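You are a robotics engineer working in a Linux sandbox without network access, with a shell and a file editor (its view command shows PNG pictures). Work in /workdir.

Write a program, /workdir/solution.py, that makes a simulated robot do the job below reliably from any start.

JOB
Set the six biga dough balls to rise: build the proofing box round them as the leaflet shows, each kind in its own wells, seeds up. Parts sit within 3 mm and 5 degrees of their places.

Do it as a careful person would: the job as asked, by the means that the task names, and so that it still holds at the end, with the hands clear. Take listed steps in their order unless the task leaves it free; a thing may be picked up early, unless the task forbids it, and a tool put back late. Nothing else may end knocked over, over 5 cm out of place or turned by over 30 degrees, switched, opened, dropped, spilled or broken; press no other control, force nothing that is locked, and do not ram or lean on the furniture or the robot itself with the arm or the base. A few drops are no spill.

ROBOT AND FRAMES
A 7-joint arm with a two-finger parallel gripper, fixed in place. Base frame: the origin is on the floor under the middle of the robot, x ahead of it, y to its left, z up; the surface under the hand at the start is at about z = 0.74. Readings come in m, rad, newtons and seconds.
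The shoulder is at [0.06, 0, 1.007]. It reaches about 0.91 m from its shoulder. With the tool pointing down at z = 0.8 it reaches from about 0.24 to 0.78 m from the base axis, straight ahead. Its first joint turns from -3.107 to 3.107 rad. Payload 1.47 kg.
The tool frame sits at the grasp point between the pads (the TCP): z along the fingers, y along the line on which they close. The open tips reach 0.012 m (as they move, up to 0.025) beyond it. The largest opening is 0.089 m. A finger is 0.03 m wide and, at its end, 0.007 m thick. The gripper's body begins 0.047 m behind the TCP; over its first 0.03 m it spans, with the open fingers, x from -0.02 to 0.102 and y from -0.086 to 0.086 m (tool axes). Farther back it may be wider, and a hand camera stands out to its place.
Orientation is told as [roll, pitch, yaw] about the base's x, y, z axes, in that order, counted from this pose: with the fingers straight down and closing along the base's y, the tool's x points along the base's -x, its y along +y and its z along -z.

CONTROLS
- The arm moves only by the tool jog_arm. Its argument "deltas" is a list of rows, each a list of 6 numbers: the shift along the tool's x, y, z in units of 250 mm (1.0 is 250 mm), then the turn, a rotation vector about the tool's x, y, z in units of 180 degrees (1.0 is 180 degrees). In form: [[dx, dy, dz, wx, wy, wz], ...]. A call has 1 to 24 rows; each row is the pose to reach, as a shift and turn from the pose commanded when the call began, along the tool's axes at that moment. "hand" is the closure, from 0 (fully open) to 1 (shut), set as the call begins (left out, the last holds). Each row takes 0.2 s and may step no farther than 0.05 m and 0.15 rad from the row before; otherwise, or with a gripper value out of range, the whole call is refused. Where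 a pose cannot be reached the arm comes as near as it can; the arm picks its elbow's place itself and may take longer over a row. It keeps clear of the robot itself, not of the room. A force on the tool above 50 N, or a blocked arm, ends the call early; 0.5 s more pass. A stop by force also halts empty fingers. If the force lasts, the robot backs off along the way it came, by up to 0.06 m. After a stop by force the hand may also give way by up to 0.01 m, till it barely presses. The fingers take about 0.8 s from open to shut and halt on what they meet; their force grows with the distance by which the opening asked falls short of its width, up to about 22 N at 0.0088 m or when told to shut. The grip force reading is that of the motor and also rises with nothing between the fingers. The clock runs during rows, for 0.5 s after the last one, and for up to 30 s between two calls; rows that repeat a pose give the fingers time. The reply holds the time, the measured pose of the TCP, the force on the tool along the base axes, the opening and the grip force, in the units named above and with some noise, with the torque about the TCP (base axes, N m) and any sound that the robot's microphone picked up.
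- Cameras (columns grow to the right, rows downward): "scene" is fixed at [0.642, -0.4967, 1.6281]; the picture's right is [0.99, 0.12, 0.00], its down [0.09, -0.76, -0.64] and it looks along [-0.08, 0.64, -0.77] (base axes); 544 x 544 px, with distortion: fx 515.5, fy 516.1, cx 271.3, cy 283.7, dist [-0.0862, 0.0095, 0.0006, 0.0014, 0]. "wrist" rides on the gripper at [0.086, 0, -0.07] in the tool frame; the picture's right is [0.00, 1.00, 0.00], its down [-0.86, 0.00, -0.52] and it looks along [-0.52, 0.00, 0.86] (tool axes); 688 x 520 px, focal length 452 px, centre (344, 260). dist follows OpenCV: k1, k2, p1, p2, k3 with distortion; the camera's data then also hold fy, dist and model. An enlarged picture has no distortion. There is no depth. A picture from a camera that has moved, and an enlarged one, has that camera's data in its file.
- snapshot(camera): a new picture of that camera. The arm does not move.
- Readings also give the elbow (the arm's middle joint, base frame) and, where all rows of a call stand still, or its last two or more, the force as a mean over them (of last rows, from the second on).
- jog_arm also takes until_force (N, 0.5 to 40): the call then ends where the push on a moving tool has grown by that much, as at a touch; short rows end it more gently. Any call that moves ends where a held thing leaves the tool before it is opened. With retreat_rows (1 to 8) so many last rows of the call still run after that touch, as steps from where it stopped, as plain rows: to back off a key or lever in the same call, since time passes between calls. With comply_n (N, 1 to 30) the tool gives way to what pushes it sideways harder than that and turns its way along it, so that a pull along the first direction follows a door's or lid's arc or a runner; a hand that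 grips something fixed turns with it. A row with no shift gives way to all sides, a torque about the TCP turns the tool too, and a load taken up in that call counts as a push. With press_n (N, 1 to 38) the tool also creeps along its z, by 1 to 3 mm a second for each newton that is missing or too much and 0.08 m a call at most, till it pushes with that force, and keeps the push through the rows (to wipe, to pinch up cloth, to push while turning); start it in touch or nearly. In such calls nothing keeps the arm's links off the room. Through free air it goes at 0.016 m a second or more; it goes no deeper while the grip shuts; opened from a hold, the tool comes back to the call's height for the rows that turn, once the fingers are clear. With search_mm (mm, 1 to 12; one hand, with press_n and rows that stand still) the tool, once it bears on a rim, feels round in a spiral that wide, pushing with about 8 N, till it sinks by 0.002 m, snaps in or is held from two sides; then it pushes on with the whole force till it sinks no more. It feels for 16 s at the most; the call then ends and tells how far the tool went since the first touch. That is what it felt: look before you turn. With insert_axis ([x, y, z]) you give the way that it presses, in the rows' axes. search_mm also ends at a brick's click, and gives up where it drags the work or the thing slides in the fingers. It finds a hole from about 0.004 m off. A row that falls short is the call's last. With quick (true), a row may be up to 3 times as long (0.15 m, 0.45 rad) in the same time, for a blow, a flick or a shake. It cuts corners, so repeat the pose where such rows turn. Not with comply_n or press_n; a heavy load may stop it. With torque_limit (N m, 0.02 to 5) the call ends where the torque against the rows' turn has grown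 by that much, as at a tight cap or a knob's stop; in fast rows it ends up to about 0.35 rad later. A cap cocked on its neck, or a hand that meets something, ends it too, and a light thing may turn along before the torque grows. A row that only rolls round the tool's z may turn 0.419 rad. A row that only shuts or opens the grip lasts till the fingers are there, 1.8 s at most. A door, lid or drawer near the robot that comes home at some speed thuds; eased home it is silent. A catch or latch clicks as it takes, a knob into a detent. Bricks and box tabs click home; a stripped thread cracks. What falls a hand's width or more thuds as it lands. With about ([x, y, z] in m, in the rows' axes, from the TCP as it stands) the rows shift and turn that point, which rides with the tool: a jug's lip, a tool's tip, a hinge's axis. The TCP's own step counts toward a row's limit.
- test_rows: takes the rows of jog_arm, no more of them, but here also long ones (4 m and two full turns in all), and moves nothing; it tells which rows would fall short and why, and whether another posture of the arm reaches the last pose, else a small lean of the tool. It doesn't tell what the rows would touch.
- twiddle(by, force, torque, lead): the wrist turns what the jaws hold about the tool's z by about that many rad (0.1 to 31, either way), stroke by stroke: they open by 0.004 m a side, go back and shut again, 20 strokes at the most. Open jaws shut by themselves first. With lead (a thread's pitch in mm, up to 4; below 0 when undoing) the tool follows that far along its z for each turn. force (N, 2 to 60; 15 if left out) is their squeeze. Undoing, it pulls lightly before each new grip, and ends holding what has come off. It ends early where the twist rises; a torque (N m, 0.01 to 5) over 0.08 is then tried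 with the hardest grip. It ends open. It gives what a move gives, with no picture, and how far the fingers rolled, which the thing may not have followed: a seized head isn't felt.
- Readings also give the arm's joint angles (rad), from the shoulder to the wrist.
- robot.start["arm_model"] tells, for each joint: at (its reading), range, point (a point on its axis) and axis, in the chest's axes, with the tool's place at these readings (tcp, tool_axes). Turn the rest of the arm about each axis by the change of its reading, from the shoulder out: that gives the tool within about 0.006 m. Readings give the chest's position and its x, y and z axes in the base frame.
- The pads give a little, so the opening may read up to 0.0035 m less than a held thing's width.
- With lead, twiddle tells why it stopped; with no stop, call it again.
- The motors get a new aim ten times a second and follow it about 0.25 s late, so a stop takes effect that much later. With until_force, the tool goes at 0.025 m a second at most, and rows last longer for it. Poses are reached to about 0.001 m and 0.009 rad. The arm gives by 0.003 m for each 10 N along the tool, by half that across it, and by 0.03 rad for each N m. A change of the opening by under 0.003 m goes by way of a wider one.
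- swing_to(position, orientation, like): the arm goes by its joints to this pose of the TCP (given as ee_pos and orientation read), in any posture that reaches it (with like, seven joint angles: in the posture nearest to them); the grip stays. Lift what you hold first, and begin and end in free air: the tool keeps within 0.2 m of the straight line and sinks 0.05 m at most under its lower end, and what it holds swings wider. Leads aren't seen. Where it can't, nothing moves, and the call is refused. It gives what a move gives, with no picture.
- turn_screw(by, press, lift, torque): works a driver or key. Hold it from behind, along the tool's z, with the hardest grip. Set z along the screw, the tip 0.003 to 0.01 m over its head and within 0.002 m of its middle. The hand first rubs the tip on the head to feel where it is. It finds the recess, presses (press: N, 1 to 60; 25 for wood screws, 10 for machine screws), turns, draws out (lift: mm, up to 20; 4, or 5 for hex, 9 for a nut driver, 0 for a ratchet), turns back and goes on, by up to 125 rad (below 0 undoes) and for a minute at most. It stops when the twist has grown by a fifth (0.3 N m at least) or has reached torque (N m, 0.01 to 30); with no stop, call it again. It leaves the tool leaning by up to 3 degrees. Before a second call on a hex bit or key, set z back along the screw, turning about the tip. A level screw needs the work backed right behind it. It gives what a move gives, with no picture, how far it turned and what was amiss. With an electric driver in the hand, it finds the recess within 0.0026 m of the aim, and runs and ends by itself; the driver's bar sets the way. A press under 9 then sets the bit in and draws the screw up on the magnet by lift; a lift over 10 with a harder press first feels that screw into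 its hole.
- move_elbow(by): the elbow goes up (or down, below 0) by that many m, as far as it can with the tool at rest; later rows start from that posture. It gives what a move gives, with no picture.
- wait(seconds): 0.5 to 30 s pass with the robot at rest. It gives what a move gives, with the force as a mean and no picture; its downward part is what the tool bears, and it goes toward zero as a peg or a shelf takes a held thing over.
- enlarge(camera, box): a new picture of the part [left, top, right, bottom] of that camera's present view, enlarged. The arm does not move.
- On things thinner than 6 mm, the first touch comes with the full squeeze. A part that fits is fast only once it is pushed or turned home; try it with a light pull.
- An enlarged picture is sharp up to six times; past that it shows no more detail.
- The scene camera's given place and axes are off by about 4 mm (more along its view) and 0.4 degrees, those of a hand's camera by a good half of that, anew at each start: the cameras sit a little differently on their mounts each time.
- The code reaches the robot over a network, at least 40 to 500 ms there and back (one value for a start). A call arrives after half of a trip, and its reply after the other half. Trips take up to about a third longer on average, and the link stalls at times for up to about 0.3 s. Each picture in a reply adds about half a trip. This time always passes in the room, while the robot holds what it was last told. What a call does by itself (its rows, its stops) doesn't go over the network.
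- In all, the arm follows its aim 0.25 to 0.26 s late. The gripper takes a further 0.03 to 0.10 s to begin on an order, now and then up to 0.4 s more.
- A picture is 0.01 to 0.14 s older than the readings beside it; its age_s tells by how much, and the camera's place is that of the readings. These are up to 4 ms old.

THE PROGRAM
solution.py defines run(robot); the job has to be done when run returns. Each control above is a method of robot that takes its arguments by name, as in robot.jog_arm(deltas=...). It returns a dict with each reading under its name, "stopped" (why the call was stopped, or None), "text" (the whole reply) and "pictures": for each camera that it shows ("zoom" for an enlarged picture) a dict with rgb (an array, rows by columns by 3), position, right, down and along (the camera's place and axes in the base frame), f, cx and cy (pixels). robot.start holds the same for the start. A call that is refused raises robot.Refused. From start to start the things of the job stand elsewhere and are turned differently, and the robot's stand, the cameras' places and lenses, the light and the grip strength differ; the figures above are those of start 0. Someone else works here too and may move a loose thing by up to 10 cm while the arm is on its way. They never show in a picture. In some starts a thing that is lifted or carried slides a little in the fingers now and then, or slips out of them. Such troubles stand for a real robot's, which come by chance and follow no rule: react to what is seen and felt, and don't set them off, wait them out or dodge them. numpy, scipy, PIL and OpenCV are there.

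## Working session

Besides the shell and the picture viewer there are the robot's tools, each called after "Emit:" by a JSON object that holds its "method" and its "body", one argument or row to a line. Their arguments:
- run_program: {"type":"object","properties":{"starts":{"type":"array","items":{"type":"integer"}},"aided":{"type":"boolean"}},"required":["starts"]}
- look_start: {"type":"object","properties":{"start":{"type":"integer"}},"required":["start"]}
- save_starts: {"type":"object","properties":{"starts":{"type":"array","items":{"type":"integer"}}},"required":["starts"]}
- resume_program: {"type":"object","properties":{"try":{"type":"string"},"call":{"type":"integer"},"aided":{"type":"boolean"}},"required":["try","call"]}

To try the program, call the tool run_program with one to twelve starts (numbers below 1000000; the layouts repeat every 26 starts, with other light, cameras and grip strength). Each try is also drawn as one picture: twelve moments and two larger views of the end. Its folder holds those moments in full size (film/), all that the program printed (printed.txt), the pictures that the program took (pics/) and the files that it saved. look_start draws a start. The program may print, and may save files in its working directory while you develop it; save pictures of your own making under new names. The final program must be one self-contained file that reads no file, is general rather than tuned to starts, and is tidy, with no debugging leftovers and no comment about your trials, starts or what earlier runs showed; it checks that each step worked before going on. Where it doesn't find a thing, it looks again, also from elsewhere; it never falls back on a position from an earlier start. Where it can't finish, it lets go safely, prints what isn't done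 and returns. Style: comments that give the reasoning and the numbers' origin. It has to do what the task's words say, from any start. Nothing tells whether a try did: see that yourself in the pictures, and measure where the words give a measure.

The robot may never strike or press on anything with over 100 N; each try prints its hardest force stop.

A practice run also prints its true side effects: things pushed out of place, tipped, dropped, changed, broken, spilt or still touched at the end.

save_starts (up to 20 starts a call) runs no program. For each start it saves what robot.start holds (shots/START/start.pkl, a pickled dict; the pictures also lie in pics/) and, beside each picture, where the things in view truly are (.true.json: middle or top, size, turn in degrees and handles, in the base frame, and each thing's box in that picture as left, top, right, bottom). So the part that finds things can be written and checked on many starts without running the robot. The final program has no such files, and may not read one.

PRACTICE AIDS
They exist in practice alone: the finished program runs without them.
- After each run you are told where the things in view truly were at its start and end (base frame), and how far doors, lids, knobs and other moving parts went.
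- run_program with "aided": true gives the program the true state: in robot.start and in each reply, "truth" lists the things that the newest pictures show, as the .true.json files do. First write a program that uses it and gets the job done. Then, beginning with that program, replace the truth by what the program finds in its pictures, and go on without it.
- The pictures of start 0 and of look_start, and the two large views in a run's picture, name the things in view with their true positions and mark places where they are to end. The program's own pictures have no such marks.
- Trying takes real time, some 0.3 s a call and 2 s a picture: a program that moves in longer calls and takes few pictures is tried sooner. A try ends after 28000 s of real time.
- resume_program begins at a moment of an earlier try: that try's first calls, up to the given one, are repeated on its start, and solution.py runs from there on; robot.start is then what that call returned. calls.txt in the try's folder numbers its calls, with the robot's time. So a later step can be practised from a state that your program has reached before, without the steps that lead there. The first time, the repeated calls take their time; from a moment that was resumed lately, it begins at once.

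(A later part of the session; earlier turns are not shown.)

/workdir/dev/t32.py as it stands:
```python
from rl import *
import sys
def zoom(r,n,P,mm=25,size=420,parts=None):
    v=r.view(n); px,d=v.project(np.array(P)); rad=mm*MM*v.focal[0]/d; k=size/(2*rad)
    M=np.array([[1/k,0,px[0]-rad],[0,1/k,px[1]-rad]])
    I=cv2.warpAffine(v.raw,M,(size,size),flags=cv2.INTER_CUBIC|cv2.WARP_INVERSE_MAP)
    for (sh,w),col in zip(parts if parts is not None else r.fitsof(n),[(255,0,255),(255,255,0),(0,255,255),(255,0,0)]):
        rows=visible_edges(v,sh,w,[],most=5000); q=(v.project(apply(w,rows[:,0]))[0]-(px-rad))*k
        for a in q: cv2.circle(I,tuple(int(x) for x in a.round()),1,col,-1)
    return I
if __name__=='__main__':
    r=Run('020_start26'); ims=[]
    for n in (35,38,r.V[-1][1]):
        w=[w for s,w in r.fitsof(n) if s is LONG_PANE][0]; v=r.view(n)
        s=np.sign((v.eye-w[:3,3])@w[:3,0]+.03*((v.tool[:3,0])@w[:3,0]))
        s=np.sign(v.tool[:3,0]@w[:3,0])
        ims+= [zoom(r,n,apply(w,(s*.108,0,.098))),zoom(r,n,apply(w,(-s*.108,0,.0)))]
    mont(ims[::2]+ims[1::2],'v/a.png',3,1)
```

```bash
cd /workdir; cat dev/src/80_skills.py
```

```text
# --------------------------------------------------------------------------------------
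# Choosing grips
# --------------------------------------------------------------------------------------

APPROACH_PLAY = 10 * MM     # the fingers come down this much wider than the part
RELEASE_PLAY = 4 * MM       # and leave this much wider, as there is little room in the box
LAST_STRETCH = 0.04         # so far they come and go along their own direction


class Planner(Watcher):
    def reaches(self, tool):
        """Whether the arm can work at this pose and lift a part from there. A grip is chosen
        with more to spare, as the part will not sit in it quite as planned."""
        spare = 0.11 if self.held else 0.16
        if any(self.arm.posture(p, spare) is None for p in (tool, raised(tool, 0.03))):
            return False
        lifted = self.arm.within_reach(at_height(tool, self.ceiling() + 0.1))
        return all(self.arm.posture(p) is not None for p in (backed(tool, LAST_STRETCH), lifted))

    def effort(self, tool, width, play, cloud, limit):
        """How awkward it is to bring the hand, open by width and play, to this pose and to
        close it on width; inf where that is over limit."""
        lean, gap = lean_of(tool), width + play
        least = 4 * MM / max(limit - 3 * lean ** 2, 1e-6)       # the room that limit asks for
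        least = max(least, 1.0 * MM)
        if lean > (66 if self.held else 58) * DEG or least > 12 * MM:
            return np.inf
        room = min(self.room(tool, gap, cloud), 12 * MM)
        if room < least or not self.reaches(tool) or self.room(tool, width, cloud) <= 0:
            return np.inf
        near = backed(tool, LAST_STRETCH)
        top = self.aloft(backed(near, 0.02), gap, False)
        for p in [backed(tool, LAST_STRETCH / 2), near, *Arm.line(near, top)]:
            room = min(room, self.room(p, gap, cloud))
            if room < least:
                return np.inf
        return np.inf if self.arm.posture(top) is None else 4 * MM / room + 3 * lean ** 2

    def best_place(self, thing, in_hand, width, places, limit=99):
        """Of the places, with all the turns that leave the part the same, the easiest."""
        best, chosen = limit, None
        for place in places:
            cloud = self.obstacles(thing, place)
            for turned in thing.kind.turns:
                tool = place @ turned @ inverse(in_hand)
                cost = self.effort(tool, width, RELEASE_PLAY, cloud, best - 0.01)
                if cost < best:
                    best, chosen = cost, place @ turned
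        return best, chosen

    def choose_grip(self, thing, where, places, grips=None):
        """The grip that is easiest both for taking a thing at where and for setting it down
        at one of the places, or None."""
        cloud, placing, best, chosen = self.obstacles(thing, where), {}, 99, None
        grips = thing.kind.grips if grips is None else grips
        for grip in sorted(grips, key=lambda g: g.cost + lean_of(where @ g.taking)):
            # Grips that differ only by a turn that leaves the part the same set it down alike.
            alike = min(tuple((t @ grip.tool).round(4).flat) for t in thing.kind.turns)
            limit = best - grip.cost - placing.get(alike, 0.33) - 0.01
            cost = self.effort(where @ grip.taking, grip.width, APPROACH_PLAY, cloud, limit)
            if cost < limit:
                if alike not in placing:
                    placing[alike] = self.best_place(thing, inverse(grip.tool), grip.width,
                                                     places, best)[0]
                if grip.cost + cost + placing[alike] < best:
                    best, chosen = grip.cost + cost + placing[alike], grip
        return chosen

    def resting_places(self, thing):
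        """Places for a thing at the most open spot in easy reach or, if it does not fit
        there, the place that it came from."""
        spots = self.table[::7]
        spots = spots[np.abs(np.hypot(*(spots - self.arm.pivots[0, :2]).T) - 0.48) < 0.1]
        sides = ConvexHull(self.table).equations
        room = np.min([KDTree(self.obstacles(thing)[:, :2]).query(spots)[0],
                       -(spots @ sides[:, :2].T + sides[:, 2]).max(1),
                       self.from_walls(spots) - 0.1], axis=0)       # the hand needs that much
        x, y = spots[room.argmax()]
        if room.max() < thing.kind.shape.radius + 0.01:
            return [thing.home]
        if thing.kind is K_THERMOMETER:
            # With its stem pointing away, the hand leans outward to take it.
            outward = np.r_[x, y] - self.arm.pivots[0, :2]
            return [p for p in thermometer_rests(x, y) if p[:2, 2] @ outward < -0.2][::2]
        return [level(x, y, TABLE, yaw * DEG) for yaw in range(0, 180, 30)]


# --------------------------------------------------------------------------------------
# Taking and setting down
# --------------------------------------------------------------------------------------

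class Bump(Trouble):
    """The hand touched something where all should be free."""


class BadGrip(Trouble):
    """The part has to be put down and taken anew."""


class Builder(Planner):
    def creep(self, goal, step=0.02):
        """A straight move near other things. A light touch ends it, and the hand goes back."""
        start = self.arm.aim
        stop = self.arm.jog(Arm.line(start, goal, step) + [goal], until_force=4)
        if stop and distance(self.arm.tool, goal) > 2.5 * MM:
            self.arm.move(start, step=0.02)
            raise Bump("the hand touched something on its way")

    def grasp(self, thing, grip):
        """Closes the hand on a thing, measuring its place twice on the way down."""
        arm, gap = self.arm, grip.width + APPROACH_PLAY
        self.rise()
        if abs(arm.asked_gap - gap) > 1 * MM:
            arm.set_gap(gap)
        self.travel(self.aloft(backed(thing.where @ grip.taking, LAST_STRETCH + 0.02), gap, False))
        views = [self.picture()]
        self.refit(thing, views)
        self.creep(backed(thing.where @ grip.taking, LAST_STRETCH))
        views.append(self.picture())
        self.refit(thing, views, 3 * MM)
        self.creep(thing.where @ grip.taking, 5 * MM)
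        self.shut_on(thing, grip)

    def take(self, thing, grip):
        arm = self.arm
        self.grasp(thing, grip)
        self.held, self.grip = thing, grip
        self.in_hand = inverse(arm.tool) @ thing.where @ grip.taking @ inverse(grip.tool)
        thing.home = thing.home if thing.host else thing.where
        thing.host = thing.seat = None
        arm.move(raised(arm.aim, 0.03), step=0.012)
        self.rise()
        self.see_load(6 * MM)

    def shut_on(self, thing, grip):
        """Hard parts get the full grip. Dough gets about half: the force grows with the
        opening asked falling short of the width, by 2.5 N a millimetre."""
        arm, soft = self.arm, thing.kind.shape is BALL
        arm.set_gap(grip.width - (6 if soft else 20) * MM)
        if soft and arm.gap < grip.width - 2 * MM:
            arm.set_gap(arm.gap - 5.5 * MM)
        if not self.holds() or not -(12 if soft else 4.5) * MM < arm.gap - grip.width < 3 * MM:
            note("shut to", arm.gap / MM)
            self.open_and_leave(max(grip.width, arm.gap) + APPROACH_PLAY)
            raise Missing(thing)

    def holds(self):
        return self.arm.gap > self.arm.asked_gap + 1.2 * MM

    def open_and_leave(self, gap):
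        self.arm.set_gap(gap)
        self.held = None
        self.arm.move(backed(self.arm.aim, LAST_STRETCH), step=0.015)
        self.rise()

    def see_load(self, reach):
        """Takes a picture and measures in it how the part sits in the fingers."""
        view, kind = self.picture(), self.held.kind
        view.load, last = [], view.tool @ self.in_hand
        pads = view.tool @ pose((0, 0, tip_depth(view.gap) - 10 * MM))

        def measure(slid, swung):
            """A match from one first guess, rated lower the less likely its movement is."""
            guess = raised(pads @ pose(axes=turn((0, swung * DEG, 0))) @ inverse(pads) @ last, -slid * MM)
            found = fit(kind.shape, guess, [view], kind.hand_slack, reach, frame=pads)
            moved = found.where @ inverse(last)
            shift = (apply(moved, pads[:3, 3]) - pads[:3, 3]) / MM
            doubt = np.linalg.norm(shift * (1, 1, 0.2)) + 0.4 * np.linalg.norm(turn_vector(moved)) / DEG
            return found.support - 0.01 * doubt, found

        # It may have slid down between the pads, or swung about the line that joins them.
        if kind.shape is BALL:
            # Only its size tells a ball's distance, and poorly, so a shift counts as a slide.
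            found = search(BALL, raised(last, -4 * MM), [view], (0, 2 * MM, 6 * MM),
                           axes=turn(UP * yaw_of(pads)), by_hue=True)
        else:
            rated = [measure(0, 0)]
            for swings, enough in (((0,), 0.72), ((-5, 5), 0.6), ((-28, -22, -16, -10, 10, 16, 22, 28), 0.4)):
                if max(score for score, _ in rated) < enough + 0.1 * (kind is not K_PAN):
                    rated += [measure(slid, swung) for slid in (0, 4, 8, 12) for swung in swings]
            found = max(rated, key=lambda r: r[0])[1]
        if not self.holds() or found.support < 0.28:
            raise BadGrip(f"the {kind.name} is not seen in the hand")
        self.in_hand, view.load = inverse(view.tool) @ found.where, [(kind.shape, found.where)]
        return view

    def height_over(self, place):
        return (self.arm.tool @ self.in_hand)[2, 3] - place[2, 3]

    def sink(self, depth, step, force=3):
        """Goes straight down until the load touches; returns whether it did."""
        count = max(int(np.ceil(depth / step)), 1)
        stop = self.arm.jog([raised(self.arm.aim, -depth * (k + 1) / count) for k in range(count)],
                            until_force=force)
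        if not self.holds():
            raise Trouble(f"the {self.held.kind.name} slipped out")
        return bool(stop)

    def enter(self, place, entry):
        """Lowers the load from just over the seat's rim to just under it, if it will go."""
        arm, free = self.arm, self.arm.feel()
        rim = raised(arm.aim, entry - self.height_over(place))
        for sweep in range(3):
            touched = self.sink(arm.aim[2, 3] - rim[2, 3] + 3 * MM, 1 * MM)
            push = arm.feel() - free
            note("entry", touched, push, push[3:] @ place[:3, 1], (self.height_over(place) - entry) / MM)
            if not touched and push[2] < 1.5 and abs(push[3:] @ place[:3, 1]) < 0.1:
                return True
            if sweep < 2:
                # Caught on the rim: lean on it lightly and sweep across the slot.
                size = (1 + 0.5 * sweep) * MM
                arm.jog([shifted(rim, place[:3, :3] @ (x * size, y * size, -1.5 * MM))
                         for x in (0, 1, -1) for y in (0, 1, 2, 1, 0, -1, -2, -1)][1:]
                        + [raised(rim, -1.5 * MM)])
        return False

    def bed(self, place, unsure):
        """Lowers the load until it rests, slowly over the last stretch; returns how far it
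        then is above its place. A pane rubs in its slots, so it is pushed harder."""
        force = 7 if self.held.kind in PANES else 3
        for _ in range(5):
            before = self.height_over(place)
            if not (before - unsure > 5 * MM and self.sink(before - unsure, 5 * MM, force)):
                self.sink(self.height_over(place) + 3 * MM, 1 * MM, force)
            left = self.height_over(place)
            note("left", left / MM)
            if left < 3 * MM or left > before - 1 * MM:
                break
        return left

    def centre(self, place):
        """The arm wanders by a millimetre or so as it sinks. Where no seat guides the load,
        it is lifted a little and set down again if that has happened."""
        for _ in range(2):
            miss = (place - self.arm.tool @ self.in_hand)[:3, 3] * (1, 1, 0)
            note("centre", miss / MM)
            if np.linalg.norm(miss) < 1.2 * MM:
                return
            up = raised(self.arm.aim, 2 * MM)
            self.arm.move(up, shifted(up, whole_steps(miss, SHIFT_STEP)))
            self.sink(4 * MM, 1 * MM)

    def let_go(self, place):
        self.relocate(self.held, place)
        self.open_and_leave(self.grip.width + RELEASE_PLAY)

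    def easiest(self, places):
        """The place for the load. If it sits deeper in the hand than was planned, the fingers
        may touch before it does, and it then drops the last millimetres."""
        for drop in (0, 2 * MM, 4 * MM):
            place = self.best_place(self.held, self.in_hand, self.grip.width,
                                    [raised(p, drop) for p in places])[1]
            if place is not None:
                return raised(place, -drop)
        raise BadGrip(f"the {self.held.kind.name} cannot be set down as it is held")

    def lay_down(self, places):
        """Puts the load down on the table: at one of the places or else as it hangs.
        It may roll or rock there, so it has to be looked for again."""
        arm, thing = self.arm, self.held
        try:
            tool = self.easiest(places) @ inverse(self.in_hand)
        except BadGrip:
            tool = pose(axes=tool_axes(arm.bearing(places[0][:3, 3])[0] + np.pi))
            load = apply(tool @ self.in_hand, thing.kind.shape.cloud)
            tool[:3, 3] = places[0][:3, 3] - (*load.mean(0)[:2], min(load[:, 2].min(), -0.025))
        self.travel(self.aloft(tool, arm.gap, True))
        self.creep(raised(tool, 0.025))
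        self.sink(0.03, 1.5 * MM)
        self.let_go(arm.tool @ self.in_hand)
        thing.lost = True

    def set_down(self, host, seat):
        """Sets the load in a seat of host. Load and host are measured in the same pictures,
        so the arm's own errors, a millimetre or so, drop out."""
        arm, thing, kind = self.arm, self.held, self.held.kind
        place = self.easiest([host.where @ seat])
        turned = inverse(host.where) @ place
        # A ball that lay askew hangs lower than it seems to.
        unsure = (14 if kind.shape is BALL else 5) * MM
        over = raised(turned, kind.entry + unsure)
        # The camera looks back under the hand, so from beyond the seat it sees more of host.
        # The pan hangs to one side and hides that side, so it is moved farther that way.
        above = self.aloft(place @ inverse(self.in_hand), arm.gap, True)
        beyond = above[:3, :3] @ (0.05, self.in_hand[1, 3] * (kind is K_PAN), 0) * (1, 1, 0)
        self.travel(next((p for p in (shifted(above, beyond), shifted(above, beyond / 2))
                          if arm.posture(p) is not None), above))
        from_above = self.see_load(6 * MM)
        self.refit(host, [from_above], 5 * MM, HOST_SLACK)
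        # The picture tells least well how far the load is from the camera, so further tries
        # are made a little nearer and farther.
        for aside in np.array([0, 1, -1]) * kind.doubt:
            tool = host.where @ over @ inverse(self.in_hand)
            arm.move(at_height(tool, arm.aim[2, 3]))
            self.creep(tool)
            close = self.picture() if kind.shape is BALL else self.see_load(3 * MM)
            # From so near, little of host is left to see.
            self.refit(host, [from_above, close], 3 * MM, HOST_SLACK, sure=-0.15)
            tool = host.where @ over @ inverse(self.in_hand)
            arm.settle(shifted(tool, aside * unit(tool[:3, 0] * (1, 1, 0))), self.in_hand[:3, 3])
            start, place = arm.aim, host.where @ turned
            if kind.entry == 0 or self.enter(place, kind.entry):
                # With half of its stem in the hole, the thermometer slides home by itself.
                if self.bed(place, unsure) < (kind.entry / 2 if kind is K_THERMOMETER else 3.5 * MM):
                    if kind.entry == 0 or kind is K_LID:
                        self.centre(place)
                    thing.host, thing.seat = host, seat
                    return self.let_go(place)
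            arm.move(start, step=0.02)
            if kind.shape is BALL:
                break
        raise BadGrip(f"the {kind.name} does not go in")
```

```bash
cd /workdir; cat dev/t59.py | head -40; python3 dev/tt.py 026_start55 395 500 BASE | tail -22; grep -l "left the tool" runs/*/log.txt; cat dev/tt.py
```

```text
from t32 import *
import copy
# base fits from the recorded pictures, against the calibrated pose
def variant(bevel_bottom,size):
    B=make_base(); x,y=123+size,93+size
    rows=[(sx*(x-a),sy*(y-b),z) for sx,sy in CORNERS for a,b,z in ((1.3,1.3,20),(0,0,18.7),(0,0,bevel_bottom),(bevel_bottom,bevel_bottom,0))]
    B.solids[0]=Solid(np.array(rows)*MM); B.outlined=B.solids[:1]; return B
V={'now':BASE}
out={}
for d in sorted(glob.glob('runs/026*'))+sorted(glob.glob('runs/023*')):
    r=Run(d); done=set()
    cal=[e for e in r.fits if e[1]=='BASE' and len(e[4])>9][-1][3]
    states=[e[1] for e in r.log if e[0]=='state']; names={k.name:k for k in KINDS}
    for e in r.fits:
        if e[1]!='BASE' or len(e[4])!=1 or e[4][0] in done or e[4][0] not in r.e: continue
        n=e[4][0]; done.add(n); v=r.view(n)
        if distance(e[3],cal)>.008: continue
        st=[s for s in states if s['call']<=n]
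        hid=[(names[k].shape,w) for k,w,h,si,l in st[-1]['things'] if h>=0] if st else []
        hid+=[(s,w) for s,w in r.fitsof(n) if s is not BASE and len(hid)>=0][-1:]
        for name,B in V.items():
            if name=='now' and len(sys.argv)>1: continue
            f=S.fit(B,cal,[v],HOST_SLACK,5*MM,hid,level(*cal[:3,3],yaw_of(cal))); o=inverse(cal)@f.where
            if np.hypot(*o[:2,3])>.001: print(d[-2:],n,o[:2,3]/MM,'%.2f %.2f'%(f.support,f.firm))
            out.setdefault((d[-11:],name),[]).append((*o[:2,3]/MM,f.support,f.firm))
for k,a in out.items():
    a=np.array(a); print(k,len(a),'mean',a[:,:2].mean(0),'sd',a[:,:2].std(0),'max',np.abs(a[:,:2]-np.median(a[:,:2],0)).max(0),'sup',np.percentile(a[:,2],[0,50]),'firm',np.percentile(a[:,3],[0,50]))
[401] BASE err [ 1.49 -0.74 -0.38] yaw -89.69 true -90.0 sup 0.90 [0.461, 0.029, 0.799] 0
[401, 404] BASE err [ 1.33 -0.79 -0.38] yaw -89.69 true -90.0 sup 0.94 [0.461, 0.029, 0.799] 0
[413] BASE err [ 1.04 -1.17 -0.38] yaw -89.91 true -90.0 sup 1.00 [0.461, 0.029, 0.799] 0
[426] BASE err [ 0.62 -0.7  -0.38] yaw -89.61 true -90.0 sup 0.81 [0.461, 0.029, 0.799] 0
[426, 429] BASE err [ 0.6  -0.5  -0.38] yaw -89.63 true -90.0 sup 0.96 [0.461, 0.029, 0.799] 0
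[440] BASE err [ 0.27 -0.26 -0.38] yaw -89.62 true -90.0 sup 0.75 [0.461, 0.029, 0.799] 0
[453] BASE err [-1.7  -0.68 -0.38] yaw -89.65 true -90.0 sup 0.77 [0.461, 0.029, 0.799] 0
[453, 456] BASE err [-1.72 -0.75 -0.38] yaw -89.66 true -90.0 sup 0.75 [0.461, 0.029, 0.799] 0
[453, 471] BASE err [-1.72 -0.75 -0.38] yaw -89.67 true -90.0 sup 0.76 [0.461, 0.029, 0.799] 0
[482] BASE err [ 1.44 -0.15 -0.38] yaw -89.32 true -89.0 sup 0.99 [0.46, 0.029, 0.799] 0
[494] BASE err [ 0.77 -1.06 -0.38] yaw -89.35 true -89.0 sup 0.83 [0.46, 0.029, 0.799] 0
[494, 497] BASE err [ 0.77 -1.85 -0.38] yaw -89.35 true -89.0 sup 0.58 [0.46, 0.029, 0.799] 0
runs/014_start0/log.txt
runs/023_start44/log.txt
runs/024_start52/log.txt
runs/024_start58/log.txt
runs/025_start52/log.txt
runs/025_start53/log.txt
runs/025_start58/log.txt
runs/026_start53/log.txt
from rl import *
import sys
# tt.py RUN from to : fits against the truth
r=Run(sys.argv[1]); a,b=int(sys.argv[2]),int(sys.argv[3])
N={'BASE':'box base','LONG_PANE':'long side','SHORT_PANE':'short side','PAN':'roll pan','LID':'lid','TILE':'tile','RAIL':'rail','BALL':'ball','THERMOMETER':'dial'}
want=sys.argv[4:] or N
seen=set()
for e in r.fits:
    if e[1] in want and e[4] and a<=e[4][-1]<=b and e[4][-1] in r.e and (e[1],e[4][-1]) not in seen:
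        seen.add((e[1],e[4][-1])); e=max([f for f in r.fits if f[1]==e[1] and f[4]==e[4]],key=lambda f:f[6])
        T=[t for t in r.e[e[4][-1]][4] or [] if N[e[1]] in t['name']]
        if not T: continue
        c=apply(e[3],getattr(S,e[1]).middle); t=min(T,key=lambda t:np.linalg.norm(c-t['centre']))
        print(e[4],e[1],'err',(c-t['centre'])/MM,'yaw %.2f true %s'%(yaw_of(e[3])/DEG,t['yaw']),'sup %.2f'%e[6],t['centre'],t['tilt'])
```

```bash
cd /workdir; for f in $(grep -l "left the tool" runs/*/log.txt); do echo "== $f"; grep -n "=====\|left the tool" $f | grep -B1 "left the tool" | cut -c1-200; n=$(grep -n "left the tool" $f | head -1 | cut -d: -f1); head -$n $f | grep "^#" | tail -4 | cut -c1-170; done
```

```text
== runs/014_start0/log.txt
66:===== 4 floured dough ball after call 135
107:#162 274.7 jog_arm 5  [440.9,318.6,842.3] F [0.6,0.5,3.2] [0.,0.09,-0.03] gap 35.7/0N q3 0.05 stopped in row 3: the held thing left the tool; the commanded pose is  stopped in row 3: the held thin
108:TROUBLE a move ended early (stopped in row 3: the held thing left the tool; the commanded pose is now the measured one)
124:#175 300.6 jog_arm 5  [446.6,312.1,841.7] F [0.3,0.8,1.5] [-0.03,0.05,0.02] gap 36.7/0N q3 0.00 stopped in row 3: the held thing left the tool; the commanded pose is  stopped in row 3: the held th
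125:TROUBLE a move ended early (stopped in row 3: the held thing left the tool; the commanded pose is now the measured one)
141:#188 322.4 jog_arm 5  [445.7,312.6,840.8] F [-0.4,0.2,0.3] [0.01,0.02,0.02] gap 37.0/0N q3 0.00 stopped in row 3: the held thing left the tool; the commanded pose is  stopped in row 3: the held th
142:TROUBLE a move ended early (stopped in row 3: the held thing left the tool; the commanded pose is now the measured one)
158:#201 344.1 jog_arm 5  [448.6,314.8,839.3] F [0.,-0.4,0.8] [-0.05,0.05,0.01] gap 37.9/0N q3 0.01 stopped in row 3: the held thing left the tool; the commanded pose is  stopped in row 3: the held th
159:TROUBLE a move ended early (stopped in row 3: the held thing left the tool; the commanded pose is now the measured one)
175:#214 364.9 jog_arm 5  [448.9,315.3,843.7] F [-0.6,0.3,0.7] [0.,0.07,0.02] gap 36.5/0N q3 0.02 stopped in row 4: the held thing left the tool; the commanded pose is  stopped in row 4: the held thin
176:TROUBLE a move ended early (stopped in row 4: the held thing left the tool; the commanded pose is now the measured one)
#159 271.1 jog_arm 10 {'until_force': 4} [440.1,317.9,833.4] F [0.2,-0.2,-0.3] [0.02,0.03,-0.02] gap 57.3/0N q3 0.04 
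#160 272.3 jog_arm 1 {'hand': 0.527027027027027} [440.1,317.8,833.3] F [-1.5,-0.3,0.2] [-0.01,0.01,-0.01] gap 41.5/0N q3 0.04 
#161 273.5 jog_arm 1 {'hand': 0.5945945945945945} [440.2,317.9,833.6] F [-0.1,0.4,1.] [-0.03,-0.01,0.01] gap 38.2/4N q3 0.04 
#162 274.7 jog_arm 5  [440.9,318.6,842.3] F [0.6,0.5,3.2] [0.,0.09,-0.03] gap 35.7/0N q3 0.05 stopped in row 3: the held thing left the tool; the commanded pose is  stopp
== runs/023_start44/log.txt
714:===== 12 short side pane after call 103
737:#121 239.9 jog_arm 6  [263.5,620.,981.5] F [0.3,-0.2,0.2] [0.01,-0.02,-0.03] gap 0.2/22N q3 0.06 stopped in row 6: the held thing left the tool; the commanded pose is  stopped in row 6: the held t
738:TROUBLE a move ended early (stopped in row 6: the held thing left the tool; the commanded pose is now the measured one)
#118 235.2 jog_arm 10 {'until_force': 4} [264.,621.,855.9] F [1.1,0.4,0.7] [-0.01,0.01,-0.01] gap 14.9/0N q3 0.03 
#119 236.3 jog_arm 1 {'hand': 1.0} [263.6,621.,855.8] F [0.3,0.,-0.7] [0.01,-0.01,-0.01] gap 4.9/27N q3 0.03 
#120 237.9 jog_arm 5  [264.,619.8,886.7] F [-0.3,0.2,-0.6] [-0.01,-0.03,-0.01] gap 4.9/27N q3 0.04 
#121 239.9 jog_arm 6  [263.5,620.,981.5] F [0.3,-0.2,0.2] [0.01,-0.02,-0.03] gap 0.2/22N q3 0.06 stopped in row 6: the held thing left the tool; the commanded pose is  st
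== runs/024_start52/log.txt
644:===== 2 wooden rail after call 72
655:#81 189.1 jog_arm 7  [490.5,422.2,805.3] F [0.1,0.3,0.7] [0.,0.01,-0.01] gap 0.2/22N q3 0.00 stopped in row 1: the held thing left the tool; the commanded pose is  stopped in row 1: the held thing
656:TROUBLE a move ended early (stopped in row 1: the held thing left the tool; the commanded pose is now the measured one)
726:===== 3 roll pan after call 120
904:#180 378.1 swing_to 0  [399.5,357.7,1051.6] F [-0.6,0.4,-1.2] [-0.01,-0.06,0.03] gap 0.0/22N q3 0.00 the held thing left the tool; the commanded pose is now the measured o stopped: the held thing 
#78 185.0 jog_arm 10 {'until_force': 4} [490.1,421.4,776.8] F [0.1,1.,0.] [-0.01,0.,0.] gap 24.0/0N q3 0.00 
#79 186.4 jog_arm 1 {'hand': 1.0} [490.2,421.4,777.] F [-0.6,-0.3,-0.5] [0.,0.02,-0.01] gap 14.2/28N q3 0.00 
#80 188.1 jog_arm 5  [490.6,422.4,805.6] F [0.3,0.8,0.8] [-0.01,0.01,0.04] gap 0.2/15N q3 0.00 
#81 189.1 jog_arm 7  [490.5,422.2,805.3] F [0.1,0.3,0.7] [0.,0.01,-0.01] gap 0.2/22N q3 0.00 stopped in row 1: the held thing left the tool; the commanded pose is  stoppe
== runs/024_start58/log.txt
567:===== 0 terracotta warming tile after call 24
578:#33 101.6 jog_arm 7  [452.,68.9,798.7] F [-0.5,0.4,0.] [-0.01,0.04,-0.02] gap 34.0/0N q3 -0.07 stopped in row 1: the held thing left the tool; the commanded pose is  stopped in row 1: the held thi
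579:TROUBLE a move ended early (stopped in row 1: the held thing left the tool; the commanded pose is now the measured one)
--
720:===== 3 roll pan after call 117
876:#165 359.2 swing_to 0  [480.9,257.,1056.8] F [-0.1,0.7,0.8] [-0.06,-0.04,0.03] gap 0.0/20N q3 0.04 the held thing left the tool; the commanded pose is now the measured o stopped: the held thing le
#30 97.8 jog_arm 11 {'until_force': 4} [452.1,68.5,768.2] F [-0.2,0.3,0.] [0.01,0.,0.01] gap 64.0/0N q3 -0.06 
#31 99.0 jog_arm 1 {'hand': 0.617117117117117} [452.2,68.4,768.5] F [-0.1,-0.3,0.8] [0.06,0.04,0.06] gap 53.7/25N q3 -0.06 
#32 100.7 jog_arm 5  [452.2,68.8,799.] F [-0.9,0.6,0.2] [-0.02,-0.05,0.02] gap 34.0/0N q3 -0.07 
#33 101.6 jog_arm 7  [452.,68.9,798.7] F [-0.5,0.4,0.] [-0.01,0.04,-0.02] gap 34.0/0N q3 -0.07 stopped in row 1: the held thing left the tool; the commanded pose is  stop
== runs/025_start52/log.txt
1291:===== 5 floured dough ball after call 170
1301:#178 406.4 jog_arm 5  [425.8,53.1,821.4] F [0.,0.1,0.4] [-0.02,-0.01,0.] gap 41.8/0N q3 0.03 stopped in row 5: the held thing left the tool; the commanded pose is  stopped in row 5: the held thin
1302:TROUBLE a move ended early (stopped in row 5: the held thing left the tool; the commanded pose is now the measured one)
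#175 snapshot {'camera': 'wrist'}
#176 402.1 jog_arm 10 {'until_force': 4} [426.1,54.3,790.] F [0.4,0.9,0.2] [0.03,0.,0.03] gap 57.9/0N q3 0.03 
#177 403.8 jog_arm 1 {'hand': 0.527027027027027} [426.,54.3,790.2] F [0.3,1.,-0.1] [-0.04,0.,0.01] gap 46.9/17N q3 0.03 
#178 406.4 jog_arm 5  [425.8,53.1,821.4] F [0.,0.1,0.4] [-0.02,-0.01,0.] gap 41.8/0N q3 0.03 stopped in row 5: the held thing left the tool; the commanded pose is  stoppe
== runs/025_start53/log.txt
1022:===== 6 poppy seed dough ball after call 274
4200:#465 1074.6 swing_to 0  [443.1,-7.2,1091.5] F [0.4,0.1,-2.1] [0.05,0.08,-0.01] gap 41.9/0N q3 -0.11 the held thing left the tool; the commanded pose is now the measured o heard: thud stopped: the
4201:TROUBLE a swing ended early (the held thing left the tool; the commanded pose is now the measured one)
#462 snapshot {'camera': 'wrist'}
#463 1069.4 swing_to 0  [465.2,-48.9,1092.9] F [-0.4,-0.5,-0.2] [0.02,0.,0.04] gap 45.8/10N q3 0.03 
#464 snapshot {'camera': 'wrist'}
#465 1074.6 swing_to 0  [443.1,-7.2,1091.5] F [0.4,0.1,-2.1] [0.05,0.08,-0.01] gap 41.9/0N q3 -0.11 the held thing left the tool; the commanded pose is now the measured o
== runs/025_start58/log.txt
991:===== 6 poppy seed dough ball after call 253
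1954:#326 711.1 jog_arm 20  [539.8,147.8,913.1] F [-0.7,-0.5,-0.4] [-0.05,-0.03,0.01] gap 42.1/0N q3 0.25 stopped in row 5: the held thing left the tool; the commanded pose is  stopped in row 5: the h
1955:TROUBLE a move ended early (stopped in row 5: the held thing left the tool; the commanded pose is now the measured one)
#323 702.0 jog_arm 6  [573.1,63.5,913.6] F [-0.4,0.5,-1.6] [0.02,0.01,0.03] gap 47.2/14N q3 -0.06 
#324 snapshot {'camera': 'wrist'}
#325 709.5 jog_arm 20  [544.8,135.7,912.7] F [0.4,0.8,-0.3] [-0.02,-0.01,-0.02] gap 47.2/15N q3 0.21 
#326 711.1 jog_arm 20  [539.8,147.8,913.1] F [-0.7,-0.5,-0.4] [-0.05,-0.03,0.01] gap 42.1/0N q3 0.25 stopped in row 5: the held thing left the tool; the commanded pose is
== runs/026_start53/log.txt
1001:===== 9 flax seed dough ball after call 293
1022:#308 660.2 jog_arm 3  [507.3,19.5,908.6] F [-0.7,-0.4,-0.6] [-0.02,0.,-0.03] gap 41.6/0N q3 0.55 stopped in row 3: the held thing left the tool; the commanded pose is  stopped in row 3: the held 
1023:TROUBLE a move ended early (stopped in row 3: the held thing left the tool; the commanded pose is now the measured one)
#305 655.2 jog_arm 20  [509.3,-75.7,909.7] F [-0.1,0.1,-1.1] [0.,0.04,-0.05] gap 46.2/11N q3 0.29 
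#306 657.9 jog_arm 10  [543.4,55.1,909.4] F [-0.1,0.,-1.1] [0.02,-0.01,0.01] gap 46.2/11N q3 0.58 
#307 snapshot {'camera': 'wrist'}
#308 660.2 jog_arm 3  [507.3,19.5,908.6] F [-0.7,-0.4,-0.6] [-0.02,0.,-0.03] gap 41.6/0N q3 0.55 stopped in row 3: the held thing left the tool; the commanded pose is  st
```

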